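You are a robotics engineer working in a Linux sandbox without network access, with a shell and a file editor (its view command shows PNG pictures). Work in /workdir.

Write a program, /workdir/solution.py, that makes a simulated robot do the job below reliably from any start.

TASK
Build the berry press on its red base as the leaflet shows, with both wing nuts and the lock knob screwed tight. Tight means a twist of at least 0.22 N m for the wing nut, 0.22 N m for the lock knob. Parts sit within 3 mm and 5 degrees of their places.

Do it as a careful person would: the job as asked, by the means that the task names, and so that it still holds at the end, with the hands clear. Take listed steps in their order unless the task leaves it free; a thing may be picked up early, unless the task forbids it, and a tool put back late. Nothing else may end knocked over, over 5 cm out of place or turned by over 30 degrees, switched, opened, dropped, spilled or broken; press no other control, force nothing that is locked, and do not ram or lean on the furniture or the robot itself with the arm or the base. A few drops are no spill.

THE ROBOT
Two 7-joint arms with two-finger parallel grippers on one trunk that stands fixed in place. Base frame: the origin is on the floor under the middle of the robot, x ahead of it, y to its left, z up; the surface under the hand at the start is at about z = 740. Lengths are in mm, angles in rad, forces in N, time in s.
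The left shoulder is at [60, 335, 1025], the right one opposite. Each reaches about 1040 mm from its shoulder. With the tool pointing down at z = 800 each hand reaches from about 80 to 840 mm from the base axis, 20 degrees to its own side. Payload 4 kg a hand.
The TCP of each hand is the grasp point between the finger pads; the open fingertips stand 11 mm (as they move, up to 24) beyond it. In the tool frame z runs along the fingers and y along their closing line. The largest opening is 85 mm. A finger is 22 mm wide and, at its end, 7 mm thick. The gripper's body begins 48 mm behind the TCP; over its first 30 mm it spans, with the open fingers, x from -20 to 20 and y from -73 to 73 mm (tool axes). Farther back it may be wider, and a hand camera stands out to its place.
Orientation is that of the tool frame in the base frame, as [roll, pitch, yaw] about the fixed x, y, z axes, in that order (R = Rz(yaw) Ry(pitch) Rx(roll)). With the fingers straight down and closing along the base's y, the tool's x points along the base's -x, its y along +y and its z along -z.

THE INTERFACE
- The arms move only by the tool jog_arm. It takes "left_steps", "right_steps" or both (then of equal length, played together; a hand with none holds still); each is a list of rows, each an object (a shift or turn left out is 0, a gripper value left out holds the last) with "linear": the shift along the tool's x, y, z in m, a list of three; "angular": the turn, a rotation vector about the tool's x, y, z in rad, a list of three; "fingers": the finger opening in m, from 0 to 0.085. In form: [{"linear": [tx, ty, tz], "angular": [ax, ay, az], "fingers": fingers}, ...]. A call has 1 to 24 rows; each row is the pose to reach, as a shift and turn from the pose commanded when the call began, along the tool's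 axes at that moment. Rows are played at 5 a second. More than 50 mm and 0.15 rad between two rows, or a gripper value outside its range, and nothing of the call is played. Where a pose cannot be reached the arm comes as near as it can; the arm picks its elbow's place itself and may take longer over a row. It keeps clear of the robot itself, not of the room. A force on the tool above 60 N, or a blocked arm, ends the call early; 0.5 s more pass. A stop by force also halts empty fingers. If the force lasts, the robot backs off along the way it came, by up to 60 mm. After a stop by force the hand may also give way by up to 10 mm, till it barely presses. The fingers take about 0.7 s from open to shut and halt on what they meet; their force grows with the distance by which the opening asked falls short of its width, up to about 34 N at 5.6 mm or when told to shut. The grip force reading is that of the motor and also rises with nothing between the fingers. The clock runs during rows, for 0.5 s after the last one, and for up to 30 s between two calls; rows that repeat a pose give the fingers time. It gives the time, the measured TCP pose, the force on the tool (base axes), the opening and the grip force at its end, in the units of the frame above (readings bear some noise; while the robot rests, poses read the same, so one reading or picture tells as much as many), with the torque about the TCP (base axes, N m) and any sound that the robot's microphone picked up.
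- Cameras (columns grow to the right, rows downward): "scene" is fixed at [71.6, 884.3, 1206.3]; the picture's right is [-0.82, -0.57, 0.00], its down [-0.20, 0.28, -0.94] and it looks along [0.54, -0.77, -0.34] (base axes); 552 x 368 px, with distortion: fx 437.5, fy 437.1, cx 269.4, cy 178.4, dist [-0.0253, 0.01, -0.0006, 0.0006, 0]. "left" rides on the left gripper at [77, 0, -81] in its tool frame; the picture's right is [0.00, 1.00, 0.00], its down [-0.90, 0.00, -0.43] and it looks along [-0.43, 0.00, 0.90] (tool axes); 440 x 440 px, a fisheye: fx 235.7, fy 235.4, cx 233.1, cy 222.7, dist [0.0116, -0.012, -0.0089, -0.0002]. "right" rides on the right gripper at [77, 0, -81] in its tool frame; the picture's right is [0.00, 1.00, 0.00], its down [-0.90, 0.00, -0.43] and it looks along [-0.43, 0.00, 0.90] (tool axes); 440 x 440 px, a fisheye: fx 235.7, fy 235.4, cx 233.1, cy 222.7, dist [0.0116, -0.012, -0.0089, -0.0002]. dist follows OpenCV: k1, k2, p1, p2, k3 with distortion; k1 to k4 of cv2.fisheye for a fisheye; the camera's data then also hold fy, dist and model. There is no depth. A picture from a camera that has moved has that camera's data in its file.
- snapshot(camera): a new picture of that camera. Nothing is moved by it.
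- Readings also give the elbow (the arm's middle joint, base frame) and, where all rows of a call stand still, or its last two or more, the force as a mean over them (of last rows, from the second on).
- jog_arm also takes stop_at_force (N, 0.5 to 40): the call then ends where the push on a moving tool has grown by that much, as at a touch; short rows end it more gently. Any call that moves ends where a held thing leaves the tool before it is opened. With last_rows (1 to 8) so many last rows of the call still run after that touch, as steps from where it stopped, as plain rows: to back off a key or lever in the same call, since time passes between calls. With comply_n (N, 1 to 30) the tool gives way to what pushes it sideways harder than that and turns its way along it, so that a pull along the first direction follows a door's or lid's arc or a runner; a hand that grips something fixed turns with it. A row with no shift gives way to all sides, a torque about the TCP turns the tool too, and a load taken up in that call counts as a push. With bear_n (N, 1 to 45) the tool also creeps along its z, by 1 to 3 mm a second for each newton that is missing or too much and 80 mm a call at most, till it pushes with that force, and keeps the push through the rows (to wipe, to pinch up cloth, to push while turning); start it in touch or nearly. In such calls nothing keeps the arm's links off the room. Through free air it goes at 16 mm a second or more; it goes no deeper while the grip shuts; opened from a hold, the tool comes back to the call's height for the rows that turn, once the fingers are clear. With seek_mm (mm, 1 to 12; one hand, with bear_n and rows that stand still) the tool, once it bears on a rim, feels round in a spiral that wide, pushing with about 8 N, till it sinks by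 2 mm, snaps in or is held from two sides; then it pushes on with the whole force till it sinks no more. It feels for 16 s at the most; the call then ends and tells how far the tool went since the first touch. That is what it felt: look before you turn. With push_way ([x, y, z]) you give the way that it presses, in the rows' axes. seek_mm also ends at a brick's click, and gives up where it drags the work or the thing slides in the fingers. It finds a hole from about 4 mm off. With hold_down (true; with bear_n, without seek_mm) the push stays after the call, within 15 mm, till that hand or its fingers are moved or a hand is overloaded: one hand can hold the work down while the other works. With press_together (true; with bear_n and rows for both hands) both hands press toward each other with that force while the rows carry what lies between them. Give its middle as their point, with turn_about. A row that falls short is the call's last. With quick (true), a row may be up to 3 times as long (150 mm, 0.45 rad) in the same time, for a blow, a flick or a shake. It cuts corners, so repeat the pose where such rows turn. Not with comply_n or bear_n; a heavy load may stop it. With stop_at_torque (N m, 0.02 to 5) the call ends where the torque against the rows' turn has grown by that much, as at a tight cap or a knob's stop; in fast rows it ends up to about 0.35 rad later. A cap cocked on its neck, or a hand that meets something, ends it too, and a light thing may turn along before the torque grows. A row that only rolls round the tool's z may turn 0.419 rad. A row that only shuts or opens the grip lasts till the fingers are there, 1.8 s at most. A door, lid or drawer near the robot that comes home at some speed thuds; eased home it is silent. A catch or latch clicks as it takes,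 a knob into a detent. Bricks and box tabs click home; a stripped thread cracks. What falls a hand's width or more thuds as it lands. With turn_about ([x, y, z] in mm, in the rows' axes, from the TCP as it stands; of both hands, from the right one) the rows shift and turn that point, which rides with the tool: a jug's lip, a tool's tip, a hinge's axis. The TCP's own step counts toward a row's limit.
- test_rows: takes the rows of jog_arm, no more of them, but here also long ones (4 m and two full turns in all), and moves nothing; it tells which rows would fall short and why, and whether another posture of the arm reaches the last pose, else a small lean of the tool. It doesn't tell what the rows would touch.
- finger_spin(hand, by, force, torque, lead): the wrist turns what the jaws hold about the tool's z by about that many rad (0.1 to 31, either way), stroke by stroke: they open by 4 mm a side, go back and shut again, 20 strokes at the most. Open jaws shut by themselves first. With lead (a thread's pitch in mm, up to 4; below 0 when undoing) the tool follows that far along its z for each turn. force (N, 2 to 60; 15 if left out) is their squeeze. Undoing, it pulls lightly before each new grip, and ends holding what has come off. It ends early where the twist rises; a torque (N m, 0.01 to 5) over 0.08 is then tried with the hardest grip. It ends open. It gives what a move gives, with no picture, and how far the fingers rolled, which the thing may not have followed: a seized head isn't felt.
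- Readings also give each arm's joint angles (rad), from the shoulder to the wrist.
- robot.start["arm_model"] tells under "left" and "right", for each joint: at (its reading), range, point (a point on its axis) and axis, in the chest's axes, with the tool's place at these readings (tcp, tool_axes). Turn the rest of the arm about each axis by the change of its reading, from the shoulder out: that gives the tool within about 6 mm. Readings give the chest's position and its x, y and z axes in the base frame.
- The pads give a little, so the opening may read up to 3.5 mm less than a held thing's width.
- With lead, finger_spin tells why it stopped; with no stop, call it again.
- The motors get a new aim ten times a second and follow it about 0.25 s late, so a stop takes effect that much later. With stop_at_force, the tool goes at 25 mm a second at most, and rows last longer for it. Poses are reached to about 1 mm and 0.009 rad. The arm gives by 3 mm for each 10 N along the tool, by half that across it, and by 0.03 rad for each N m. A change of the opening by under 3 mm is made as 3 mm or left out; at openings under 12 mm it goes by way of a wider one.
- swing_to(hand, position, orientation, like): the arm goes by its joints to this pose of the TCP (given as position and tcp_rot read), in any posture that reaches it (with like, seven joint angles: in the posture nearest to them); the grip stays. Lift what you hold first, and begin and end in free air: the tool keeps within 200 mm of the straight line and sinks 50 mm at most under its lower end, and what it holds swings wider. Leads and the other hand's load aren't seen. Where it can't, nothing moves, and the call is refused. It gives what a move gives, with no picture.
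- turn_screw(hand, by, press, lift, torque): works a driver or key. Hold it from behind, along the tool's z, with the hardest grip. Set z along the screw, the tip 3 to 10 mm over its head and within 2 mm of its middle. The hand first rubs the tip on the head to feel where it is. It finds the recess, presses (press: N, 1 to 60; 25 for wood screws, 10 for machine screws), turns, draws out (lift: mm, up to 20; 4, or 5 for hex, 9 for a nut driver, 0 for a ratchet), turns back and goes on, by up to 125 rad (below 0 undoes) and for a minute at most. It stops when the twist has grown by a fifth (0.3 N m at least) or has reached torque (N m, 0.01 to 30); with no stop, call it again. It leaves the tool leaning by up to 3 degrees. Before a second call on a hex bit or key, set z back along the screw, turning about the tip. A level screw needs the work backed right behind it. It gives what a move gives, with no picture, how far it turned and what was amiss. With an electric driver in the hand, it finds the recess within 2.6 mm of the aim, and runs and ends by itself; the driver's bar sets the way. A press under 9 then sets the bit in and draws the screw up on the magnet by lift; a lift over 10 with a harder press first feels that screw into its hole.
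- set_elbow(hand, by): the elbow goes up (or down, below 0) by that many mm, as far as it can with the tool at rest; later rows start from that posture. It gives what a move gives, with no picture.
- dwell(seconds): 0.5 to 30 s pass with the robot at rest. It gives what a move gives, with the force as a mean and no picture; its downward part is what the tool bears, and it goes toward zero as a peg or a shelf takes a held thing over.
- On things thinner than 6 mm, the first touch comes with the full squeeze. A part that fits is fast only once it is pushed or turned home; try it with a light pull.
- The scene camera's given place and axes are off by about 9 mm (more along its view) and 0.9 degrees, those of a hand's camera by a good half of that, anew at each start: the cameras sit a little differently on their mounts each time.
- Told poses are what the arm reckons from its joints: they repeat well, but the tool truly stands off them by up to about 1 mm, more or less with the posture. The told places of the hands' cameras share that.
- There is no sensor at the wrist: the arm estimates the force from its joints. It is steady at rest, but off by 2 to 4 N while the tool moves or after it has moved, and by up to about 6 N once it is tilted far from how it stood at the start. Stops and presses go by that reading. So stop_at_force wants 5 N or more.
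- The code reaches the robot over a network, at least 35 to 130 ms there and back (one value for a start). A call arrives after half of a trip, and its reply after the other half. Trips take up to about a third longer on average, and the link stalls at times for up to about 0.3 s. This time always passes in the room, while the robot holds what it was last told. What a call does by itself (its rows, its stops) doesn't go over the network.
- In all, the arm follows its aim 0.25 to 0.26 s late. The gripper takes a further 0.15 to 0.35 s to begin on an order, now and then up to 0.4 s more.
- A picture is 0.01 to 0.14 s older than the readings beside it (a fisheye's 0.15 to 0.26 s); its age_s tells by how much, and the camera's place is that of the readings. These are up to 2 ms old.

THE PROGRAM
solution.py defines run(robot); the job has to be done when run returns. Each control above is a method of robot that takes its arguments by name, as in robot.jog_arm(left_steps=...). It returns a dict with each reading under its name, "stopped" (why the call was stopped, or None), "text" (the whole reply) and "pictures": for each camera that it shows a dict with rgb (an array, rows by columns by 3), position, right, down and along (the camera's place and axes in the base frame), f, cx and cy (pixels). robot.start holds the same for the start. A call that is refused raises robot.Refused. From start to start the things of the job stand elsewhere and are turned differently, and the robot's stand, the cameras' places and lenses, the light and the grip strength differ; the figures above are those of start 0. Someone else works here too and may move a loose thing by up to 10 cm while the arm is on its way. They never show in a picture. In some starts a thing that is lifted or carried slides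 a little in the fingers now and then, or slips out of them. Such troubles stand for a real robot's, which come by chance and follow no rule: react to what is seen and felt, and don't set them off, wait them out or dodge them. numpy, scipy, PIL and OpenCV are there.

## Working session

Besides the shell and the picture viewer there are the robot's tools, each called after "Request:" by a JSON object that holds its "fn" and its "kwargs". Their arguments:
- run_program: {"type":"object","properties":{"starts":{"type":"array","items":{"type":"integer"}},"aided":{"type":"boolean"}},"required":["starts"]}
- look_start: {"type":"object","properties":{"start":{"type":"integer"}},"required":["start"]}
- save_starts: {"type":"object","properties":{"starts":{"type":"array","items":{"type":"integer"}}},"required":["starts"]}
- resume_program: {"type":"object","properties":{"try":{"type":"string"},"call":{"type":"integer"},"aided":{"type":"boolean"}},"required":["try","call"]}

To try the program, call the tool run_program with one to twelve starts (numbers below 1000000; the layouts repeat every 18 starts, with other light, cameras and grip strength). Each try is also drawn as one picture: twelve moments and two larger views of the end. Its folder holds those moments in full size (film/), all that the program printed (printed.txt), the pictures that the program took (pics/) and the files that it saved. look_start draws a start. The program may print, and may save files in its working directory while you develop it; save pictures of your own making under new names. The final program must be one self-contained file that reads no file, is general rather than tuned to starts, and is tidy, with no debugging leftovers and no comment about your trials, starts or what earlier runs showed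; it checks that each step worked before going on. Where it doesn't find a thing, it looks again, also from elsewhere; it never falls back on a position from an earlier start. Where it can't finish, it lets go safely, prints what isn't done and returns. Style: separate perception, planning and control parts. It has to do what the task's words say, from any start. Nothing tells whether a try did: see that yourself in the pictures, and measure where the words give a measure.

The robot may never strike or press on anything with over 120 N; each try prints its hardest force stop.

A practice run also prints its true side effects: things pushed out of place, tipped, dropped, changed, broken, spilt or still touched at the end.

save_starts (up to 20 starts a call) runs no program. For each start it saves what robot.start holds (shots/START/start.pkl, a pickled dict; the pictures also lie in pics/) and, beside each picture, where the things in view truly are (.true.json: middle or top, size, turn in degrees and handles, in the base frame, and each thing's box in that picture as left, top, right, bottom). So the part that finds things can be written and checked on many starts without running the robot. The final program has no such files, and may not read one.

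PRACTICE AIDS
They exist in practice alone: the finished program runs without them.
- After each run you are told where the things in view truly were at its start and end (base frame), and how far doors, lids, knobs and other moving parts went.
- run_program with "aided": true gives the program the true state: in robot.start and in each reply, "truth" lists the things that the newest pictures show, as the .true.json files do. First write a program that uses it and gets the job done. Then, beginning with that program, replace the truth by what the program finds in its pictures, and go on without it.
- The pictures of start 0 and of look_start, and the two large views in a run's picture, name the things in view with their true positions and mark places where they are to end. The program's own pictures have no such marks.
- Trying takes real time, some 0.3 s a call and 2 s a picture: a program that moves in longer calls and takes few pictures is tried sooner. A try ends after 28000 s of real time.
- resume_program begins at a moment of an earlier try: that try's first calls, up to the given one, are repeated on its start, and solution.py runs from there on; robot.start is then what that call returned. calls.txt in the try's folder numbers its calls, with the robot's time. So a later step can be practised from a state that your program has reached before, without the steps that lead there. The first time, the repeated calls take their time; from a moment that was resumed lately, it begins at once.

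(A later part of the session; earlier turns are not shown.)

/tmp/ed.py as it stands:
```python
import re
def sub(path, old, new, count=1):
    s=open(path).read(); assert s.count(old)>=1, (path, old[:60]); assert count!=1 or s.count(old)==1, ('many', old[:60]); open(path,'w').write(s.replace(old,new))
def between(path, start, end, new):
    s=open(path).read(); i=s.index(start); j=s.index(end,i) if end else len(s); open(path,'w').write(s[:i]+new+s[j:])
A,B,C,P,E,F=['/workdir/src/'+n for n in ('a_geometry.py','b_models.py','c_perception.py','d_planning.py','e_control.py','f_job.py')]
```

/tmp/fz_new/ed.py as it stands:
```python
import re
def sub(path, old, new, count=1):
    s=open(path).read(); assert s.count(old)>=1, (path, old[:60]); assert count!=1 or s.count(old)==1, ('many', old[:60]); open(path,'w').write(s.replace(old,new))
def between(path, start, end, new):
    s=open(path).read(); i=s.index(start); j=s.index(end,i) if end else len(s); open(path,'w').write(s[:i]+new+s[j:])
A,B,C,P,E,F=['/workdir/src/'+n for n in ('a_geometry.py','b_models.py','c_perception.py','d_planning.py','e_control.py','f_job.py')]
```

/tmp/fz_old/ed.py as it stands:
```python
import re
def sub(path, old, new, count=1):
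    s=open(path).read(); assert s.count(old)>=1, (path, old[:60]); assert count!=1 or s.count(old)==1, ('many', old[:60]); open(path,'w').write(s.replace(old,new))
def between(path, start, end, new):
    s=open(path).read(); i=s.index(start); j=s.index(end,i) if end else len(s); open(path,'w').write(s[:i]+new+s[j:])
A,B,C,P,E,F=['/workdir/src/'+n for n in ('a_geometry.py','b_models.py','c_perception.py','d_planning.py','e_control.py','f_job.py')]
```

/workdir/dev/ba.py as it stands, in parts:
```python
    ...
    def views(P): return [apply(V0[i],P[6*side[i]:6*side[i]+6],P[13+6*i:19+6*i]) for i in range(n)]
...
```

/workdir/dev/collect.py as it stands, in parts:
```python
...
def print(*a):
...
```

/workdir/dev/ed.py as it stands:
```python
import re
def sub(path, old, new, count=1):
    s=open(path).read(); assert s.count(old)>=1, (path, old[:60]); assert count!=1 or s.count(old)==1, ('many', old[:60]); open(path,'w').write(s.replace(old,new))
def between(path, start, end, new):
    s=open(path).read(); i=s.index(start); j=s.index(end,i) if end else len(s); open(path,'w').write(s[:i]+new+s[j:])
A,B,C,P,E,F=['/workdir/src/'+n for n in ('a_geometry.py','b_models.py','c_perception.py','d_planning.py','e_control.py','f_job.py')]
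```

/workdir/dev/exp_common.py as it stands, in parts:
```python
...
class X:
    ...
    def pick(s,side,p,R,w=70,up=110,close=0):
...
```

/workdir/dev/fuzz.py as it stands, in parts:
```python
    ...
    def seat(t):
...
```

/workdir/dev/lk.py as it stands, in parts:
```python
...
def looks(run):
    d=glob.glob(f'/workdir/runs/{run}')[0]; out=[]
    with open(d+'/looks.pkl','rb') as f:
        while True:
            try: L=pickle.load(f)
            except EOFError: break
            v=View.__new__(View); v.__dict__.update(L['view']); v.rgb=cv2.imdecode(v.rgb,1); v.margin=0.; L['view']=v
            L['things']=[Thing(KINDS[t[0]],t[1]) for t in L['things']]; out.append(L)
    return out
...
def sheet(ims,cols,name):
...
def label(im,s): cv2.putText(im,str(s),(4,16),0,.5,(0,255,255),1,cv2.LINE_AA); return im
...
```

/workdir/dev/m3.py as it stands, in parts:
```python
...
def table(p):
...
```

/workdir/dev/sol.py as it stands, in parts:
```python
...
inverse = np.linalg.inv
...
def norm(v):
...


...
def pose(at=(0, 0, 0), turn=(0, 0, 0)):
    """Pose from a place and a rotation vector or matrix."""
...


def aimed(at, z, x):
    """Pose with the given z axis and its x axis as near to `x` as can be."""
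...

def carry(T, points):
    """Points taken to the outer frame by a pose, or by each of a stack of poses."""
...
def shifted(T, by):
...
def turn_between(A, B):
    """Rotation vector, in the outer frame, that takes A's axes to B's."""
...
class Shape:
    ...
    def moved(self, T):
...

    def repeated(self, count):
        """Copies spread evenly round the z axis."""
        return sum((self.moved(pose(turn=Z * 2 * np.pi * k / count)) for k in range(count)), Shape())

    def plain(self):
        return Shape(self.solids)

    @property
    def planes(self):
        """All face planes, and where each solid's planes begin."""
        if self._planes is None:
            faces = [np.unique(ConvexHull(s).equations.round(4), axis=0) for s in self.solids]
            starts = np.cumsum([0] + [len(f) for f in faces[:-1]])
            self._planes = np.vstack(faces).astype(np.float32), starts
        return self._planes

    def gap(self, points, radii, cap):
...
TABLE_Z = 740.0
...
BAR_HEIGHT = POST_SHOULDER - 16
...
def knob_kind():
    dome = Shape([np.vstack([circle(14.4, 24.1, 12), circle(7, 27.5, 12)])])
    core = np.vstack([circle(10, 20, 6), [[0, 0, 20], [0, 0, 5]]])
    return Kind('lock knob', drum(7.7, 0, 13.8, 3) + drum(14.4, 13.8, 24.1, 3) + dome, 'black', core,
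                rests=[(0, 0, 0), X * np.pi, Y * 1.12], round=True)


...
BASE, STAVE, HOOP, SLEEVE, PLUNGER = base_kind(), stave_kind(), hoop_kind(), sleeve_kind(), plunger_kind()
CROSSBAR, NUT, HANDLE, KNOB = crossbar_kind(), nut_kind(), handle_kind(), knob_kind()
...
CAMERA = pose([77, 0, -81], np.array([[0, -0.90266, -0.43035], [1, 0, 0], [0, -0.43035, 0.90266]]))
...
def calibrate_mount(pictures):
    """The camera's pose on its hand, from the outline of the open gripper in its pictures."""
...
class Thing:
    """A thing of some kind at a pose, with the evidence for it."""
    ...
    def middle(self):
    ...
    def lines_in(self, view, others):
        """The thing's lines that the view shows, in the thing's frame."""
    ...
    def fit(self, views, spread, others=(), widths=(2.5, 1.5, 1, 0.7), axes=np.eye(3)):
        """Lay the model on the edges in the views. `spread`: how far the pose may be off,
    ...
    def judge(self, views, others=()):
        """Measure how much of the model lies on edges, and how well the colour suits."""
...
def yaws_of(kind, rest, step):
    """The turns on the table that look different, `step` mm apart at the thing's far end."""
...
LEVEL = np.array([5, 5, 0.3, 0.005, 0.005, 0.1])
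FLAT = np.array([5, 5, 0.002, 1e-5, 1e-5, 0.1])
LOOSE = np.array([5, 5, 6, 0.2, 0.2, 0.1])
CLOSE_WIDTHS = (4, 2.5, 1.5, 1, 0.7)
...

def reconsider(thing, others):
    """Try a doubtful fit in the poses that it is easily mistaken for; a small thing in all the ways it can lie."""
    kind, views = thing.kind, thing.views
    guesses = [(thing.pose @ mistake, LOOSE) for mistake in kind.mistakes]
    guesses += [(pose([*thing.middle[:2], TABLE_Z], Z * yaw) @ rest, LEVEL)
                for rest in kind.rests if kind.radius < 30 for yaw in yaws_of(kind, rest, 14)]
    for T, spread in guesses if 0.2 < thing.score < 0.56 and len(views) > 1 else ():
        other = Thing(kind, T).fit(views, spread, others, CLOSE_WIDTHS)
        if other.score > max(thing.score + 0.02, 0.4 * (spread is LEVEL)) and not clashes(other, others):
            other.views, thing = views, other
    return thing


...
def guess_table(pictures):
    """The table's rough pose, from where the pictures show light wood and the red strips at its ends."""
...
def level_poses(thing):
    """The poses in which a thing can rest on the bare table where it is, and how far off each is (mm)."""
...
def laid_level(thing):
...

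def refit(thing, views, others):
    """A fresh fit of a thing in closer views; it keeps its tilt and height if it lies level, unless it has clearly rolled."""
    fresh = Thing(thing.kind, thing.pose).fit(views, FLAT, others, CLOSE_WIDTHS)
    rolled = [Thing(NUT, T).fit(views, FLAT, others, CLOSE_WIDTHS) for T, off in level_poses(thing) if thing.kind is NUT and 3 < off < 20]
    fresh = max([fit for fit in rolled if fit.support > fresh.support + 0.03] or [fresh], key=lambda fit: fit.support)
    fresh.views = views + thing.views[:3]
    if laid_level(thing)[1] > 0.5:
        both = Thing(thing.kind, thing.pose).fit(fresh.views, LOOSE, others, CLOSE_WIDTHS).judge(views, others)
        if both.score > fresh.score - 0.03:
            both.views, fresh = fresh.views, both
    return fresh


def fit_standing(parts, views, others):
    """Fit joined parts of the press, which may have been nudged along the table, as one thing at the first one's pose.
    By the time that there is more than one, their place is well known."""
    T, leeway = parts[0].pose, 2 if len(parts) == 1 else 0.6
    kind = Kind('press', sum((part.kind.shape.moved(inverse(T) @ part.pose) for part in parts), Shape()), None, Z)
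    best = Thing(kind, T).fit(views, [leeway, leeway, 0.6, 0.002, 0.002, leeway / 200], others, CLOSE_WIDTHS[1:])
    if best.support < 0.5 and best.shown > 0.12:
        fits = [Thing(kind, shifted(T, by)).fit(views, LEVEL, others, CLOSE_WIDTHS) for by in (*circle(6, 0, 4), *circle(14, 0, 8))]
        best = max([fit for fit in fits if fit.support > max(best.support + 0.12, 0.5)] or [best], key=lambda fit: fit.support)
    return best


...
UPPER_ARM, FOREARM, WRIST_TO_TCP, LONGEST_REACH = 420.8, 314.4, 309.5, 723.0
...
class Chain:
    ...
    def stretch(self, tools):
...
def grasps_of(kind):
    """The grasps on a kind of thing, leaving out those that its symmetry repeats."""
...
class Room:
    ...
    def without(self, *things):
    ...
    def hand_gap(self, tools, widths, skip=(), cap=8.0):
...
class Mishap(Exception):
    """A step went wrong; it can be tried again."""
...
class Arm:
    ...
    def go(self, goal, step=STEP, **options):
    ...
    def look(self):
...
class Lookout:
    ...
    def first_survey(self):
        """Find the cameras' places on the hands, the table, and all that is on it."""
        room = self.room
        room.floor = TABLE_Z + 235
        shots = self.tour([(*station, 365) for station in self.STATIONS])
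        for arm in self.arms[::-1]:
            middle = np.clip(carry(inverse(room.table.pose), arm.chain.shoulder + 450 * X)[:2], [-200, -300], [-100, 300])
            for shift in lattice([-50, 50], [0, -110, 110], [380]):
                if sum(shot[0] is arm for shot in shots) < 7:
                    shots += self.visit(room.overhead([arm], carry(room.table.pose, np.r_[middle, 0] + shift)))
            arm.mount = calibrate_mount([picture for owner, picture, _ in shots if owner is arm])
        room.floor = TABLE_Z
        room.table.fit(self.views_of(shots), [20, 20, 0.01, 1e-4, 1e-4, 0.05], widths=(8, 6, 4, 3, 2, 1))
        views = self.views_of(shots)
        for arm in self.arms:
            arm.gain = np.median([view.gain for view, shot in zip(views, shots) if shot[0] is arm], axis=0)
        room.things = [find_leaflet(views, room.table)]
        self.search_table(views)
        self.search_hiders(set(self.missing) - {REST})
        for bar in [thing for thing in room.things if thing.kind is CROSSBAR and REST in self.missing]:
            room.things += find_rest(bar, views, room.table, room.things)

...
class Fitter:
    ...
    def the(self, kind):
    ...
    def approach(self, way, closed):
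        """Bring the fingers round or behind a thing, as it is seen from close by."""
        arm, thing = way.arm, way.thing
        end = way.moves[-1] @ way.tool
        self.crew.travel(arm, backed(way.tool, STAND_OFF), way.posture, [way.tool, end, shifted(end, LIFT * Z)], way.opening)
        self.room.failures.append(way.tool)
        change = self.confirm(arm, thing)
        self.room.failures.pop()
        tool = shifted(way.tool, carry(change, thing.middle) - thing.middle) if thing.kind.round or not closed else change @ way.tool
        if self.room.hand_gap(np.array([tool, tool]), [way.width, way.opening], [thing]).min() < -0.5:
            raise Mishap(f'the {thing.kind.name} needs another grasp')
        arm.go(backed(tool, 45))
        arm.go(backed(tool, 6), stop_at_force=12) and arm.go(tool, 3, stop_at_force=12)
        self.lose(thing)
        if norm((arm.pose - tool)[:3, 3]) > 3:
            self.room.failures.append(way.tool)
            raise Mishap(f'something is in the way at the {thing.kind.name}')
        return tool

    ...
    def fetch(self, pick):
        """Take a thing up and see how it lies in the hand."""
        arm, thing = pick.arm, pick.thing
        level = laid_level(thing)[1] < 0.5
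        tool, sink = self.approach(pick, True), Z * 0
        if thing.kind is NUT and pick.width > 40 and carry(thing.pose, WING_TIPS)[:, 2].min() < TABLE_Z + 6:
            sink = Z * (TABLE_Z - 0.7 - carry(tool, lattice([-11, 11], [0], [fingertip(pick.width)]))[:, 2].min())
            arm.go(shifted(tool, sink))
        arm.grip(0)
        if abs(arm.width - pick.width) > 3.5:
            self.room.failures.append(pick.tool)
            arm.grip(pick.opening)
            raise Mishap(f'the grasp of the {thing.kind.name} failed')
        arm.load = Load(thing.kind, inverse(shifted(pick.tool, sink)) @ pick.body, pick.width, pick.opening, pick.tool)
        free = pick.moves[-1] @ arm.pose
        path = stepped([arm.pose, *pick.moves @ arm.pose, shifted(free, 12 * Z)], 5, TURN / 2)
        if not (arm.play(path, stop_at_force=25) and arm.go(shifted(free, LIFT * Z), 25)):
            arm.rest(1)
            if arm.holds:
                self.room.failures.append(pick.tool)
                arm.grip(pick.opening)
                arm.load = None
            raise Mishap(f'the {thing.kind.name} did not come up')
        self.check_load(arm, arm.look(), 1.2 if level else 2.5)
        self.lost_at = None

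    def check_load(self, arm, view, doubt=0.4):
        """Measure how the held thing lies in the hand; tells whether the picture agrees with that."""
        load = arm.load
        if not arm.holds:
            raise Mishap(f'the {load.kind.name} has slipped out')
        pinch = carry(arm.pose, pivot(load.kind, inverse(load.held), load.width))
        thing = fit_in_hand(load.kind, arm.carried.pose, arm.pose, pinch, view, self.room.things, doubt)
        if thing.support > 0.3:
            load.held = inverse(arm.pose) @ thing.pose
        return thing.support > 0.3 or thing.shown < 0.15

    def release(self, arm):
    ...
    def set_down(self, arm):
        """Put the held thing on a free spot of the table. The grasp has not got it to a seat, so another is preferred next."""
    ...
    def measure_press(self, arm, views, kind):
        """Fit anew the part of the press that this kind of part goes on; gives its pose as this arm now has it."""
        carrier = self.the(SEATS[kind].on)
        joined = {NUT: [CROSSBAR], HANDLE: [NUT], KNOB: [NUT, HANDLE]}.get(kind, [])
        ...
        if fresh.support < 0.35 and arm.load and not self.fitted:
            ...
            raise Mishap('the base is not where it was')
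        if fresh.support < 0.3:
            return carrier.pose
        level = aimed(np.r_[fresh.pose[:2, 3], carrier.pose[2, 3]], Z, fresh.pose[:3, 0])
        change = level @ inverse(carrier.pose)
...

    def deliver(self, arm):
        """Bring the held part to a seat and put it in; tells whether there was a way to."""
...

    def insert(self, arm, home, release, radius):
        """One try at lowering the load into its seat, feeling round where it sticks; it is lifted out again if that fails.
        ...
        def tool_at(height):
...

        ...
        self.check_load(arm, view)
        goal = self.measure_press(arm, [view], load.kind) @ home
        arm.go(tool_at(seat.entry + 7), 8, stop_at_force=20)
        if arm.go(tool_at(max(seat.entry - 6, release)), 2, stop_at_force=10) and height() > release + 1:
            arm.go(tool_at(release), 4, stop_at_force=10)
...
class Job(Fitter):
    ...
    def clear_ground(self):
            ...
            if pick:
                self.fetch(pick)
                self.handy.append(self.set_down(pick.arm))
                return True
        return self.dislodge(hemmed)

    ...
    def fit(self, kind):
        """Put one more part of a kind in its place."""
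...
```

```bash
cd /workdir/dev; ls ../runs/02[3-9]*/looks.pkl | tr '\n' ' ' | sed 's#../runs/##g; s#/looks.pkl##g'; echo; ls ../runs/029_start4062; ls ../runs/029_start4062/pics | wc -l
```

```text
023_start3020 023_start3034 023_start3052 023_start3056 023_start3074 023_start4024 027_start4039 027_start4045 027_start4046 027_start4050 029_start4061 029_start4062 029_start4063 029_start4064 029_start4065 029_start4066 029_start4067 029_start4068 029_start4069 029_start4070 029_start4071 029_start4072 
calls.log
calls.txt
film
film.png
log.txt
looks.pkl
pics
printed.txt
solution.py
state_1074.pkl
state_118.pkl
state_152.pkl
state_187.pkl
state_223.pkl
state_291.pkl
state_357.pkl
state_418.pkl
state_46.pkl
state_499.pkl
state_530.pkl
state_561.pkl
state_592.pkl
state_622.pkl
state_751.pkl
state_878.pkl
state_908.pkl
274
```

```bash
cd /workdir/dev; cat > /tmp/pk.py <<'E'
import sys; sys.path.insert(0,'/workdir/dev')
from lk import *
from rp import Run, built
ims=[]
def test(g,v,T,base,others):
    out=[]
    for by in (0,20,-20,30,-30,45,-45):
        s=T[:3,1]*by; w=copy.copy(v); w.camera=shifted(v.camera,s); w.eye=w.camera[:3,3]; w.grippers=[(a,shifted(b,s)) for a,b in v.grippers]
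        p,_,sh=base.lines_in(w,others+[Thing(CROSSBAR,shifted(T,s))])
        post=(p[:,2]>100); out.append(f'{by}:{sh:.2f}({(post&(p[:,0]>0)).sum()},{(post&(p[:,0]<0)).sum()})')
    print(g,' '.join(out)); ims.append(label(v.rgb[...,::-1].copy(),g))
for g in ['029_start4062','029_start4064','029_start4065','029_start4066','029_start4067','029_start4069']:
    Ls=[L for L in looks(g) if L['load'] and L['load'][0]=='crossbar']
    base=next(t for t in Ls[0]['things'] if t.kind is BASE)
    L=next(L for L in Ls if norm((L['tool']@L['load'][1]-base.pose)[:2,3])<12)
    base=next(t for t in L['things'] if t.kind is BASE); others=[t for t in L['things'] if t is not base]
    test(g,L['view'],L['tool']@L['load'][1],base,others)
    if g.endswith('62'): keep=base,others,L
sheet(ims[:6],3,'a')
base,others,L=keep
G=grasps_of(CROSSBAR); T=shifted(base.pose,Z*(BAR_HEIGHT+42))
for k in range(len(G.poses)):
    tool=T@G.hung[k]; v=copy.copy(L['view']); v.camera=tool@CAMERA; v.eye=v.camera[:3,3]; v.grippers=[(10,tool)]
    test(f'{np.round(G.hung[k][:3,2],2)} x{np.round(G.hung[k][:3,0],1)} c{G.costs[k]:.1f}',v,T,base,others)
E
python3 /tmp/pk.py
```

```text
029_start4062 0:0.02(0,0) 20:0.09(0,43) -20:0.10(0,24) 30:0.13(0,60) -30:0.15(0,47) 45:0.15(0,60) -45:0.18(0,60)
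029_start4064 0:0.43(57,57) 20:0.33(60,60) -20:0.43(41,41) 30:0.29(60,60) -30:0.41(32,32) 45:0.28(60,60) -45:0.39(19,19)
029_start4065 0:0.38(44,45) 20:0.41(60,60) -20:0.33(18,18) 30:0.41(60,60) -30:0.33(14,14) 45:0.39(60,60) -45:0.36(19,20)
029_start4066 0:0.46(56,57) 20:0.38(60,60) -20:0.44(41,41) 30:0.31(60,60) -30:0.42(32,32) 45:0.28(60,60) -45:0.39(19,19)
029_start4067 0:0.27(29,29) 20:0.22(8,8) -20:0.37(60,60) 30:0.24(7,7) -30:0.34(60,60) 45:0.30(28,28) -45:0.29(60,60)
029_start4069 0:0.41(48,48) 20:0.41(60,60) -20:0.36(24,23) 30:0.38(60,60) -30:0.35(17,17) 45:0.36(60,60) -45:0.36(15,18)
[ 0.  0. -1.] x[0. 1. 0.] c0.1 0:0.30(34,34) 20:0.23(10,10) -20:0.38(60,60) 30:0.24(7,7) -30:0.36(60,60) 45:0.30(23,23) -45:0.28(60,60)
[ 0.  0. -1.] x[ 0. -1.  0.] c0.1 0:0.32(34,34) 20:0.40(60,60) -20:0.25(10,10) 30:0.38(60,60) -30:0.26(7,7) 45:0.30(60,60) -45:0.32(23,23)
[ 0.  0. -1.] x[0. 1. 0.] c0.0 0:0.30(34,34) 20:0.24(11,11) -20:0.38(60,60) 30:0.24(6,6) -30:0.36(60,60) 45:0.30(23,23) -45:0.28(60,60)
[ 0.  0. -1.] x[ 0. -1.  0.] c0.0 0:0.32(34,34) 20:0.40(60,60) -20:0.26(11,11) 30:0.38(60,60) -30:0.26(6,6) 45:0.30(60,60) -45:0.32(23,23)
[ 0.    0.21 -0.98] x[0.  1.  0.2] c0.2 0:0.23(18,18) 20:0.18(1,1) -20:0.30(61,61) 30:0.20(12,12) -30:0.29(60,60) 45:0.27(40,40) -45:0.28(60,60)
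[ 0.    0.21 -0.98] x[ 0.  -1.  -0.2] c0.2 0:0.38(45,45) 20:0.40(60,60) -20:0.32(18,18) 30:0.40(60,60) -30:0.32(13,13) 45:0.39(60,60) -45:0.36(18,18)
[ 0.    0.21 -0.98] x[0.  1.  0.2] c0.2 0:0.23(19,19) 20:0.18(1,1) -20:0.30(61,61) 30:0.20(11,11) -30:0.29(60,60) 45:0.27(40,40) -45:0.28(60,60)
[ 0.    0.21 -0.98] x[ 0.  -1.  -0.2] c0.2 0:0.37(45,45) 20:0.39(60,60) -20:0.32(18,18) 30:0.40(60,60) -30:0.32(14,14) 45:0.38(60,60) -45:0.36(19,19)
[ 0.    0.41 -0.91] x[0.  0.9 0.4] c0.4 0:0.07(6,6) 20:0.14(5,5) -20:0.27(60,60) 30:0.23(33,33) -30:0.30(60,60) 45:0.26(53,53) -45:0.28(60,60)
[ 0.    0.41 -0.91] x[ 0.  -0.9 -0.4] c0.4 0:0.43(51,51) 20:0.42(60,60) -20:0.38(27,27) 30:0.39(60,60) -30:0.36(19,19) 45:0.37(60,60) -45:0.36(15,15)
[ 0.    0.41 -0.91] x[0.  0.9 0.4] c0.4 0:0.07(6,6) 20:0.13(4,4) -20:0.27(60,60) 30:0.23(32,32) -30:0.28(60,60) 45:0.25(52,52) -45:0.28(60,60)
[ 0.    0.41 -0.91] x[ 0.  -0.9 -0.4] c0.4 0:0.43(51,51) 20:0.41(60,60) -20:0.38(28,28) 30:0.39(60,60) -30:0.36(19,19) 45:0.37(60,60) -45:0.36(15,15)
[ 0.    0.59 -0.81] x[0.  0.8 0.6] c0.6 0:0.03(0,0) 20:0.12(28,28) -20:0.17(34,34) 30:0.21(51,51) -30:0.25(55,55) 45:0.19(37,37) -45:0.30(60,60)
[ 0.    0.59 -0.81] x[ 0.  -0.8 -0.6] c0.6 0:0.44(57,57) 20:0.34(60,60) -20:0.43(41,41) 30:0.30(60,60) -30:0.42(32,32) 45:0.27(60,60) -45:0.38(19,19)
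[ 0.    0.59 -0.81] x[0.  0.8 0.6] c0.6 0:0.03(0,0) 20:0.11(27,27) -20:0.18(35,35) 30:0.22(52,52) -30:0.26(57,57) 45:0.18(33,33) -45:0.29(60,60)
[ 0.    0.59 -0.81] x[ 0.  -0.8 -0.6] c0.6 0:0.44(57,57) 20:0.34(60,60) -20:0.43(41,41) 30:0.29(60,60) -30:0.42(32,32) 45:0.27(60,60) -45:0.38(19,19)
[ 0.    0.74 -0.67] x[0.  0.7 0.7] c0.8 0:0.02(0,0) 20:0.13(37,37) -20:0.10(7,7) 30:0.09(24,24) -30:0.18(38,38) 45:0.01(0,0) -45:0.23(55,55)
[ 0.    0.74 -0.67] x[ 0.  -0.7 -0.7] c0.8 0:0.33(60,60) 20:0.27(60,60) -20:0.36(47,47) 30:0.25(60,60) -30:0.40(43,43) 45:0.21(60,60) -45:0.41(36,36)
[ 0.    0.74 -0.67] x[0.  0.7 0.7] c0.8 0:0.02(0,0) 20:0.12(34,34) -20:0.09(8,8) 30:0.08(21,21) -30:0.20(40,40) 45:0.01(0,0) -45:0.23(55,55)
[ 0.    0.74 -0.67] x[ 0.  -0.7 -0.7] c0.8 0:0.32(60,60) 20:0.26(60,60) -20:0.36(47,47) 30:0.25(60,60) -30:0.40(43,43) 45:0.21(60,60) -45:0.40(36,36)
[ 0.  0. -1.] x[-1.  0.  0.] c0.7 0:0.10(0,0) 20:0.10(0,8) -20:0.11(0,8) 30:0.13(3,20) -30:0.15(3,20) 45:0.16(12,38) -45:0.19(12,38)
[ 0.  0. -1.] x[1. 0. 0.] c0.7 0:0.10(0,0) 20:0.10(8,0) -20:0.11(8,0) 30:0.13(20,3) -30:0.15(20,3) 45:0.16(38,12) -45:0.19(38,12)
[ 0.  0. -1.] x[-1.  0.  0.] c0.6 0:0.10(0,0) 20:0.10(0,8) -20:0.11(0,8) 30:0.12(2,20) -30:0.14(2,20) 45:0.16(12,38) -45:0.19(12,38)
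[ 0.  0. -1.] x[1. 0. 0.] c0.6 0:0.10(0,0) 20:0.10(8,0) -20:0.11(8,0) 30:0.12(20,2) -30:0.14(20,2) 45:0.16(38,12) -45:0.19(38,12)
[-0.21  0.   -0.98] x[-1.   0.   0.2] c0.8 0:0.07(0,0) 20:0.09(0,20) -20:0.11(0,20) 30:0.13(0,40) -30:0.15(0,40) 45:0.16(0,48) -45:0.18(0,48)
[-0.21  0.   -0.98] x[ 1.   0.  -0.2] c0.8 0:0.11(0,0) 20:0.12(9,4) -20:0.13(9,4) 30:0.16(20,9) -30:0.18(20,9) 45:0.22(32,37) -45:0.25(32,37)
[-0.21  0.   -0.98] x[-1.   0.   0.2] c0.8 0:0.07(0,0) 20:0.09(0,21) -20:0.11(0,21) 30:0.13(0,40) -30:0.15(0,40) 45:0.16(0,50) -45:0.18(0,50)
[-0.21  0.   -0.98] x[ 1.   0.  -0.2] c0.8 0:0.10(0,0) 20:0.12(9,4) -20:0.13(9,4) 30:0.15(20,8) -30:0.17(20,8) 45:0.22(34,36) -45:0.24(34,36)
[-0.41  0.   -0.91] x[-0.9  0.   0.4] c1.0 0:0.02(0,0) 20:0.08(0,33) -20:0.10(0,33) 30:0.12(0,53) -30:0.14(0,53) 45:0.17(0,60) -45:0.19(0,60)
[-0.41  0.   -0.91] x[ 0.9  0.  -0.4] c1.0 0:0.11(0,0) 20:0.15(8,15) -20:0.16(8,15) 30:0.21(19,39) -30:0.23(19,39) 45:0.25(40,55) -45:0.27(40,55)
[-0.41  0.   -0.91] x[-0.9  0.   0.4] c1.0 0:0.02(0,0) 20:0.08(0,32) -20:0.10(0,32) 30:0.12(0,53) -30:0.14(0,53) 45:0.16(0,60) -45:0.18(0,60)
[-0.41  0.   -0.91] x[ 0.9  0.  -0.4] c1.0 0:0.12(0,0) 20:0.15(8,15) -20:0.16(8,15) 30:0.20(19,37) -30:0.22(19,37) 45:0.25(40,55) -45:0.27(40,55)
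[-0.59  0.   -0.81] x[-0.8  0.   0.6] c1.2 0:0.02(0,0) 20:0.08(0,34) -20:0.09(0,34) 30:0.12(0,53) -30:0.13(0,53) 45:0.15(0,60) -45:0.15(0,60)
[-0.59  0.   -0.81] x[ 0.8  0.  -0.6] c1.2 0:0.11(0,0) 20:0.14(3,17) -20:0.15(3,17) 30:0.20(17,42) -30:0.21(17,42) 45:0.21(29,54) -45:0.23(29,54)
[-0.59  0.   -0.81] x[-0.8  0.   0.6] c1.2 0:0.02(0,0) 20:0.07(0,34) -20:0.09(0,34) 30:0.11(0,53) -30:0.13(0,53) 45:0.14(0,60) -45:0.14(0,60)
[-0.59  0.   -0.81] x[ 0.8  0.  -0.6] c1.2 0:0.11(0,0) 20:0.14(3,17) -20:0.15(3,17) 30:0.19(14,42) -30:0.20(14,42) 45:0.21(25,54) -45:0.22(25,54)
[-0.74  0.   -0.67] x[-0.7  0.   0.7] c1.4 0:0.00(0,0) 20:0.07(0,34) -20:0.07(0,34) 30:0.11(0,53) -30:0.11(0,53) 45:0.12(0,61) -45:0.12(0,61)
[-0.74  0.   -0.67] x[ 0.7  0.  -0.7] c1.4 0:0.07(0,0) 20:0.06(0,5) -20:0.07(0,5) 30:0.09(0,34) -30:0.10(0,34) 45:0.10(0,49) -45:0.10(0,49)
[-0.74  0.   -0.67] x[-0.7  0.   0.7] c1.4 0:0.00(0,0) 20:0.07(0,34) -20:0.07(0,34) 30:0.11(0,53) -30:0.11(0,53) 45:0.12(0,61) -45:0.12(0,61)
[-0.74  0.   -0.67] x[ 0.7  0.  -0.7] c1.4 0:0.07(0,0) 20:0.05(0,4) -20:0.06(0,4) 30:0.09(0,33) -30:0.09(0,33) 45:0.10(0,49) -45:0.09(0,49)
[ 0.    0.12 -0.99] x[0.  1.  0.1] c2.4 0:0.28(27,27) 20:0.22(6,6) -20:0.37(60,60) 30:0.22(8,8) -30:0.31(60,60) 45:0.29(32,32) -45:0.29(60,60)
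[ 0.    0.12 -0.99] x[ 0.  -1.  -0.1] c2.4 0:0.35(38,38) 20:0.42(60,60) -20:0.28(14,14) 30:0.39(60,60) -30:0.29(9,9) 45:0.33(60,60) -45:0.33(18,18)
[ 0.   -0.14 -0.99] x[ 0.   1.  -0.1] c2.1 0:0.34(42,42) 20:0.29(17,17) -20:0.37(60,60) 30:0.29(12,12) -30:0.39(60,60) 45:0.35(20,20) -45:0.36(60,60)
[ 0.   -0.14 -0.99] x[ 0.  -1.   0.1] c2.1 0:0.27(20,20) 20:0.33(61,61) -20:0.20(2,2) 30:0.31(60,60) -30:0.22(9,9) 45:0.30(60,60) -45:0.29(38,38)
```

View /workdir/view/a.png

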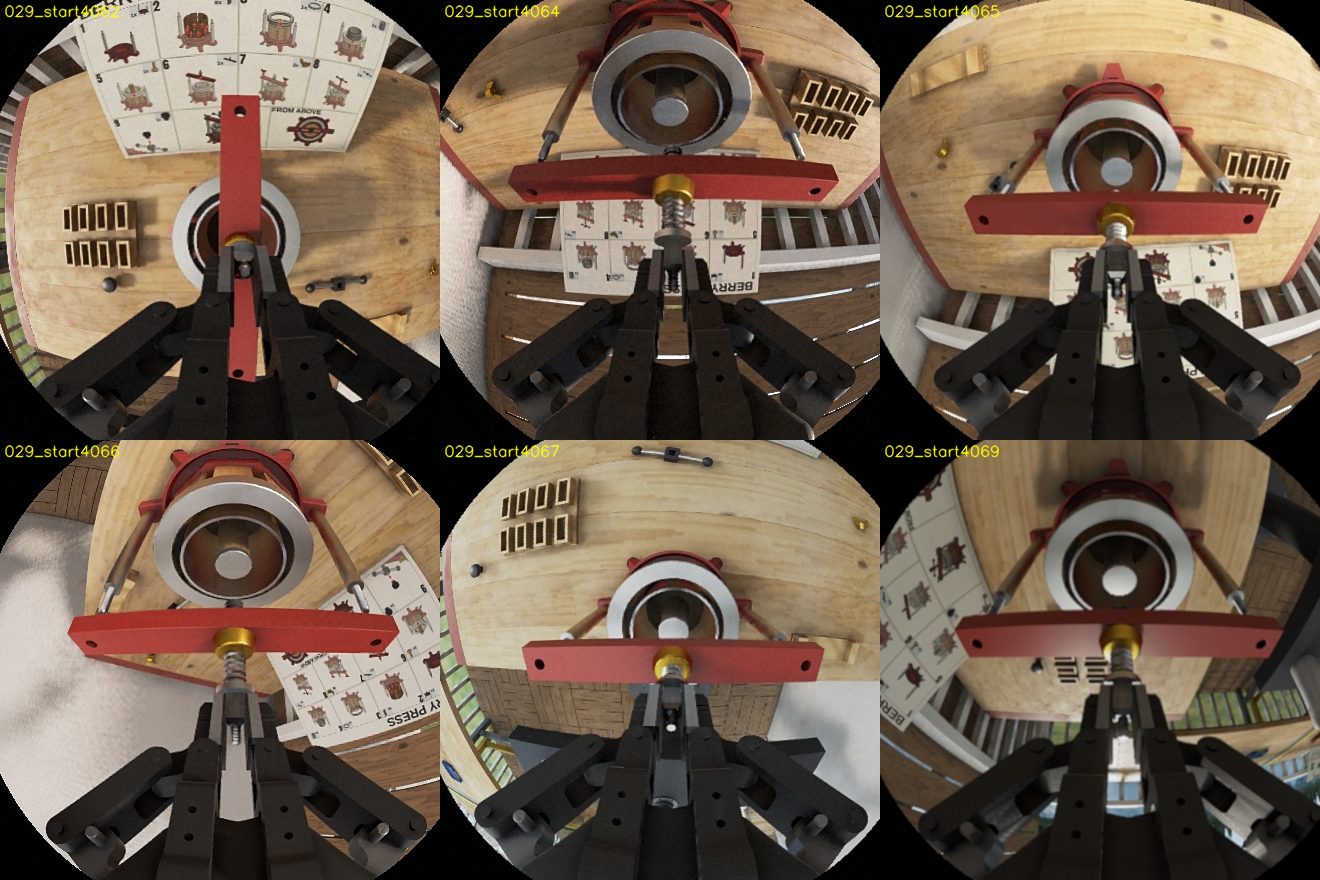

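```bash
cd /workdir; grep -n -A22 "FETCH sleeve" runs/02[456]_start4039/log.txt | cut -c1-170 | head -60; sed -n 1,110p src/a_geometry.py
```

```text
110:[434 650s] FETCH sleeve at [ 710.2 -143.7  802.5] right tilt 12 w 4.6 cost 1.6 direct True moves 2 [0. 0. 3.]
111-[439 660s]  confirm moved 0.3 turn 0.0 no truth
112-[447 672s] MISHAP the sleeve did not come up
113-[448 673s] SEARCH NEAR [ 709.9 -143.3  866. ]
114-[457 686s]  missing {}
115:[457 686s] FETCH sleeve at [ 769.4 -267.8  786.5] left tilt 55 w 4.6 cost 4.8 direct False moves 2 [0. 0. 3.]
116-[464 705s]  confirm moved 0.4 turn 0.5 no truth
117-[474 716s]  in hand support 0.20 shown 0.82 moved [ 0.1  1.5 -0.8] turn [-0.4  0.2  0.3] no truth
118-[474 716s] SET DOWN
119-[478 726s]  in hand support 0.50 shown 0.78 moved [ 0.6 -0.6 -6.1] turn [ 3.8 -0.2 -2.8] no truth
120-[480 730s]  release at [519.7 295.2 804.5] tool tilt 36 F [-0.3, 0.3, 0.8]
121-[486 736s]  confirm moved 7.5 turn 0.5 no truth
122:[486 736s] FETCH sleeve at [522.8 302.1 802.5] left tilt 0 w 4.6 cost 0.2 direct True moves 2 [0. 0. 3.]
123-[490 742s]  confirm moved 1.1 turn 0.6 no truth
124-[498 753s] MISHAP the sleeve did not come up
125-[499 755s] SEARCH NEAR [521.1 300.8 866.1]
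126-[509 771s]  missing {}
127:[509 771s] FETCH sleeve at [505.5 301.5 802.5] left tilt 0 w 4.6 cost 0.2 direct True moves 2 [0. 0. 3.]
128-[513 781s] MISHAP the sleeve is not where it was
129-[513 781s] SEARCH NEAR [505.5 301.5 802.5]
130-[522 793s]  missing {}
131:[522 793s] FETCH sleeve at [521.1 286.3 802.5] left tilt 0 w 4.6 cost 0.2 direct True moves 2 [0. 0. 3.]
132-[526 798s]  confirm moved 1.0 turn 2.3 no truth
133-[536 810s]  in hand support 0.53 shown 0.77 moved [-1.1  0.3  0.5] turn [-0.4  0.3  0. ] no truth
134-[540 816s]  in hand support 0.63 shown 0.78 moved [0.3 0.6 0.1] turn [-0.4  0.2  0. ] no truth
135-[540 816s]  press support 0.63 shown 0.32 moved [ 0.2  0.2 -0.8] at [625.   69.8]
136-[545 837s]  SEEK 4 it sank and bears again, or is
137-[546 854s]  SEEK 4 
138-[549 856s]  in hand support 0.49 shown 0.54 moved [ 4.9 -1.9 -8.7] turn [ 3.6  3.7 -1. ] no truth
139-[553 861s]  in hand support 0.64 shown 0.73 moved [-3.5  1.5  7.6] turn [-3.3 -2.3  0.1] no truth
140-[553 861s]  press support 0.62 shown 0.33 moved [ 0.1  0.1 -0.5] at [625.1  69.9]
141-[558 888s]  SEEK 6 
142-[561 890s]  in hand support 0.47 shown 0.54 moved [ 0.9 -0.3 -1. ] turn [ 0.2  0.4 -0. ] no truth
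143-[565 896s]  in hand support 0.60 shown 0.77 moved [ 0.2 -0.  -0.9] turn [-0.2  0.4  0. ] no truth
144-[565 896s]  press support 0.66 shown 0.34 moved [-0.1 -0.4 -1. ] at [625.   69.5]
145-[570 923s]  SEEK 8 
146-[573 925s]  in hand support 0.57 shown 0.54 moved [ 4.8 -0.4 -1.9] turn [0.5 5.3 0.1] no truth
147-[574 928s] MISHAP the sleeve does not go in
148-[575 930s] SET DOWN
149-[579 938s]  in hand support 0.57 shown 0.76 moved [-1.4  0.2  1.3] turn [ 0.1 -0.7 -0. ] no truth
150-[581 941s]  release at [519.8 295.3 802.6] tool tilt 7 F [0.0, 0.8, 0.4]
151-[587 947s]  confirm moved 0.4 turn 2.5 no truth
152:[587 947s] FETCH sleeve at [519.8 294.7 802.5] left tilt 0 w 4.6 cost 0.2 direct True moves 2 [0. 0. 3.]
153-[591 952s]  confirm moved 0.8 turn 2.8 no truth
154-[601 962s]  in hand support 0.56 shown 0.81 moved [-0.5  1.3  1.5] turn [ 0.4  0.4 -0. ] no truth
155-[605 969s]  in hand support 0.59 shown 0.81 moved [ 0.3 -0.6  0.4] turn [ 0.5  0.2 -0. ] no truth
156-[605 969s]  press support 0.63 shown 0.24 moved [ 0.6  0.2 -0.4] at [625.6  69.7]
157-[610 995s]  SEEK 4 
158-[613 998s]  in hand support 0.58 shown 0.59 moved [ 2.6  0.1 -2.9] turn [-1.   1.4  0. ] no truth
159-[617 1003s]  in hand support 0.60 shown 0.78 moved [ 0.  -0.4  0.7] turn [ 0.2  0.1 -0. ] no truth
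160-[617 1003s]  press support 0.65 shown 0.25 moved [-0.4  0.1 -0.6] at [625.2  69.8]
161-[622 1030s]  SEEK 6 
162-[625 1032s]  in hand support 0.64 shown 0.60 moved [ 1.7  1.6 -3.5] turn [-1.7  1.9 -0.1] no truth
163-[629 1037s]  in hand support 0.52 shown 0.77 moved [-0.1 -1.2  1.8] turn [ 1.1 -0.2 -0.1] no truth
164-[629 1037s]  press support 0.64 shown 0.23 moved [ 0.2 -0.1 -0.3] at [625.4  69.7]
165-[634 1061s]  SEEK 8 it sank and bears again, or is
166-[635 1078s]  SEEK 8 
167-[638 1080s]  in hand support 0.58 shown 0.53 moved [-7.3  1.5 -2.9] turn [ 0.1 -7.  -0.2] no truth
168-[639 1084s] MISHAP the sleeve does not go in
169-[640 1085s] SET DOWN
"""Builds the berry press: staves, hoop, sleeve, plunger, crossbar, wing nuts, handle and lock knob.

The parts are found by fitting their models to the hand cameras' pictures. Grasps and routes are planned
against a model of the room, and each step is checked by sight or by feel before the next one begins.
"""
import collections
import copy
import functools
import itertools

import cv2
import numpy as np
from scipy import ndimage
from scipy.spatial import ConvexHull
from scipy.spatial.transform import Rotation, Slerp

# ======================================================================================
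# Geometry: poses are 4x4 matrices in mm, shapes are unions of convex solids
# ======================================================================================

X, Y, Z = np.eye(3)
inverse = np.linalg.inv


def unit(v):
    v = np.asarray(v, float)
    return v / (np.linalg.norm(v, axis=-1, keepdims=True) + 1e-12)


def norm(v):
    return np.linalg.norm(v, axis=-1)


def heading(angle):
    return np.array([np.cos(angle), np.sin(angle), 0.0])


def pose(at=(0, 0, 0), turn=(0, 0, 0)):
    """Pose from a place and a rotation vector or matrix."""
    T = np.eye(4)
    T[:3, :3] = turn if np.ndim(turn) == 2 else Rotation.from_rotvec(turn).as_matrix()
    T[:3, 3] = at
    return T


def aimed(at, z, x):
    """Pose with the given z axis and its x axis as near to `x` as can be."""
    z = unit(z)
    x = unit(x - z * np.dot(x, z))
    return pose(at, np.column_stack([x, np.cross(z, x), z]))


def carry(T, points):
    """Points taken to the outer frame by a pose, or by each of a stack of poses."""
    return np.asarray(points) @ T[..., :3, :3].swapaxes(-1, -2) + (T[:3, 3] if T.ndim == 2 else T[..., None, :3, 3])


def shifted(T, by):
    T = T.copy()
    T[..., :3, 3] += by
    return T


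def backed(T, by):
    """A tool pose drawn back along its fingers."""
    return shifted(T, -by * T[..., :3, 2])


def turned(T, turn, about):
    """T turned by a rotation vector about a point, both in the outer frame."""
    R = Rotation.from_rotvec(turn).as_matrix()
    return pose(about + R @ (T[:3, 3] - about), R @ T[:3, :3])


def turn_between(A, B):
    """Rotation vector, in the outer frame, that takes A's axes to B's."""
    return Rotation.from_matrix(B[:3, :3] @ A[:3, :3].T).as_rotvec()


def blend(A, B, share):
    return shifted(turned(A, share * turn_between(A, B), A[:3, 3]), share * (B[:3, 3] - A[:3, 3]))


def stepped(poses, step, turn):
    """Poses along a path after its first one, evenly spread at most `step` mm and `turn` rad apart."""
    poses = np.array(poses)
    places, turns = poses[:, :3, 3], Rotation.from_matrix(poses[:, :3, :3])
    legs = np.maximum(norm(np.diff(places, axis=0)) / step, (turns[1:] * turns[:-1].inv()).magnitude() / turn)
    spent = np.r_[0, np.cumsum(legs + 1e-6)]
    at = np.linspace(0, spent[-1], int(spent[-1]) + 2)[1:]
    path = np.tile(np.eye(4), (len(at), 1, 1))
    path[:, :3, :3] = Slerp(spent, turns)(at).as_matrix()
    path[:, :3, 3] = np.column_stack([np.interp(at, spent, axis) for axis in places.T])
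    return path


def ramp(value, zero, one):
    return np.clip((value - zero) / (one - zero), 0, 1)


def circle(radius, z, count, phase=0.0):
    a = phase + np.arange(count) * 2 * np.pi / count
    return np.column_stack([radius * np.cos(a), radius * np.sin(a), np.full(count, float(z))])


class Shape:
    """Convex solids (corner lists) with the lines that show in a picture.

    marks: rows of point, tangent.  rounds: rows of point, axis, radius, for the outline of a
    rod.  balls: rows of middle, radius.
```

```bash
cd /workdir; cp -r src /tmp/src_before; cat > /tmp/e1.py <<'E'
import sys; sys.path.insert(0,'dev')
from ed import *
sub(B,"rests=[(0, 0, 0), X * np.pi, Y * 1.12], round=True)","rests=[(0, 0, 0), X * np.pi, Y * 1.12, Y * np.pi / 2], round=True)")
# survey
sub(E,"""            arm.mount = calibrate_mount([picture for owner, picture, _ in shots if owner is arm])
        room.floor = TABLE_Z
""","""            pictures = [picture for owner, picture, _ in shots if owner is arm]
            if not pictures:
                raise Mishap(f'the {arm.side} hand cannot get over the table')
            arm.mount = calibrate_mount(pictures)
        room.floor = TABLE_Z
        room.table.pose = guess_table([picture for _, picture, _ in shots]).pose
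""")
# attitudes
sub(C,'''def reconsider(thing, others):''','''def attitudes(thing):
    """All the ways in which a small thing can lie where it is."""
    kind = thing.kind
    return [pose([*thing.middle[:2], TABLE_Z], Z * yaw) @ rest
            for rest in kind.rests if kind.radius < 30 for yaw in yaws_of(kind, rest, 14)]


def reconsider(thing, others):''')
sub(C,"""    guesses = [(thing.pose @ mistake, LOOSE) for mistake in kind.mistakes]
    guesses += [(pose([*thing.middle[:2], TABLE_Z], Z * yaw) @ rest, LEVEL)
                for rest in kind.rests if kind.radius < 30 for yaw in yaws_of(kind, rest, 14)]
""","""    guesses = [(thing.pose @ mistake, LOOSE) for mistake in kind.mistakes] + [(T, LEVEL) for T in attitudes(thing)]
""")
between(C,'def refit(thing, views, others):','def fit_standing','''def refit(thing, views, others):
    """A fresh fit of a thing in closer views; it keeps its tilt and height if it lies level, unless it has clearly rolled or tipped."""
    def fitted(poses):
        return [Thing(thing.kind, T).fit(views, FLAT, others, CLOSE_WIDTHS) for T in poses]

    fresh, = fitted([thing.pose])
    rolled = fitted(T for T, off in level_poses(thing) if thing.kind is NUT and 3 < off < 20)
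    fresh = max([fit for fit in rolled if fit.support > fresh.support + 0.03] or [fresh], key=lambda fit: fit.support)
    tipped = fitted(attitudes(thing) if fresh.support < 0.5 else ())
    fresh = max([fit for fit in tipped if fit.score > max(fresh.support + 0.12, 0.55)] or [fresh], key=lambda fit: fit.score)
    fresh.views = views + thing.views[:3]
    if laid_level(thing)[1] > 0.5:
        both = Thing(thing.kind, thing.pose).fit(fresh.views, LOOSE, others, CLOSE_WIDTHS).judge(views, others)
        if both.score > fresh.score - 0.03:
            both.views, fresh = fresh.views, both
    if thing.kind.round:
        fresh.pose = aimed(fresh.pose[:3, 3], fresh.pose[:3, 2], thing.pose[:3, 0])
    return fresh


''')
sub(C,'''    @property
    def channels(self):''','''    def moved(self, by):
        """The view as it would be if camera and hand stood elsewhere; it only tells what would be in sight."""
        view = copy.copy(self)
        view.camera, view.eye = shifted(self.camera, by), self.eye + by
        view.grippers = [(width, shifted(T, by)) for width, T in self.grippers]
        return view

    @property
    def channels(self):''')
sub(F,"""        tool = shifted(way.tool, carry(change, thing.middle) - thing.middle) if thing.kind.round or not closed else change @ way.tool
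        if self.room.hand_gap(np.array([tool, tool]), [way.width, way.opening], [thing]).min() < -0.5:
""","""        tool = change @ way.tool if closed else shifted(way.tool, carry(change, thing.middle) - thing.middle)
        gap = self.room.hand_gap(np.array([tool, tool]), [way.width, way.opening], [thing]).min()
        if gap < -0.5 or norm(turn_between(way.tool, tool)) > 0.45:
""")
sub(F,'''"""Take a thing up and see how it lies in the hand."""''','''"""Take a thing up and see how it lies in the hand; tells whether that could be made out."""''')
sub(F,"""        self.check_load(arm, arm.look(), 1.2 if level else 2.5)
        self.lost_at = None
""","""        agreed = self.check_load(arm, arm.look(), 1.2 if level else 2.5)
        self.lost_at = None
        return agreed
""")
sub(F,"""        if thing.support > 0.3:
            load.held = inverse(arm.pose) @ thing.pose
        return thing.support > 0.3 or thing.shown < 0.15
""","""        agreed = thing.support > (0.39 if load.kind is KNOB else 0.3)
        if agreed:
            load.held = inverse(arm.pose) @ thing.pose
        return agreed or thing.shown < 0.15
""")
sub(F,"""            self.fetch(pick)
            if not pick.direct:
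                self.set_down(pick.arm)
""","""            if not (self.fetch(pick) and pick.direct):
                self.set_down(pick.arm)
""")
sub(F,"""        if fresh.support < 0.3:
            return carrier.pose
""","""        if fresh.support < 0.3 or fresh.shown < 0.05:
            return carrier.pose
""")
sub(F,'''    def deliver(self, arm):''','''    def look_past(self, arm, view):
        """A view of the base past a long load. Where that hides the posts, the hand steps aside for it."""
        base, load = self.the(BASE), arm.carried
        asides = np.outer([0, 30, -30, 45, -45], load.pose[:3, 1])
        shown = [base.lines_in(view.moved(by), [*self.room.without(base), Thing(load.kind, shifted(load.pose, by))])[2] for by in asides]
        tools = np.array([shifted(arm.pose, by) for by in asides])
        free = (self.room.hand_gap(tools, round(arm.width)) > 5) & (arm.chain.stretch(tools) < LONGEST_REACH)
        best = np.argmax(np.minimum(shown, 0.2) * free)
        if best == 0:
            return view
        arm.go(tools[best], 15, stop_at_force=15)
        return arm.look()

    def deliver(self, arm):''')
sub(F,"""        goal = self.measure_press(arm, [view], load.kind) @ home
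        arm.go(tool_at(seat.entry + 7), 8, stop_at_force=20)
""","""        past = self.look_past(arm, view) if load.kind is CROSSBAR else view
        goal = self.measure_press(arm, [past], load.kind) @ home
        if past is not view:
            arm.go(tool_at(seat.clear), 15, stop_at_force=15)
        arm.go(tool_at(seat.entry + 7), 8, stop_at_force=20)
""")
E
python3 /tmp/e1.py; grep -h "press support" runs/02[4-9]_*/log.txt | awk '{print $7}' | sort -n | uniq -c | head -20
```

```text
      2 0.00
      3 0.02
      1 0.04
      1 0.05
      3 0.07
      1 0.08
      4 0.09
      2 0.10
      3 0.11
      3 0.12
     10 0.13
      8 0.14
     11 0.15
     16 0.16
      9 0.17
     10 0.18
      8 0.19
      6 0.20
      4 0.21
      6 0.22
```

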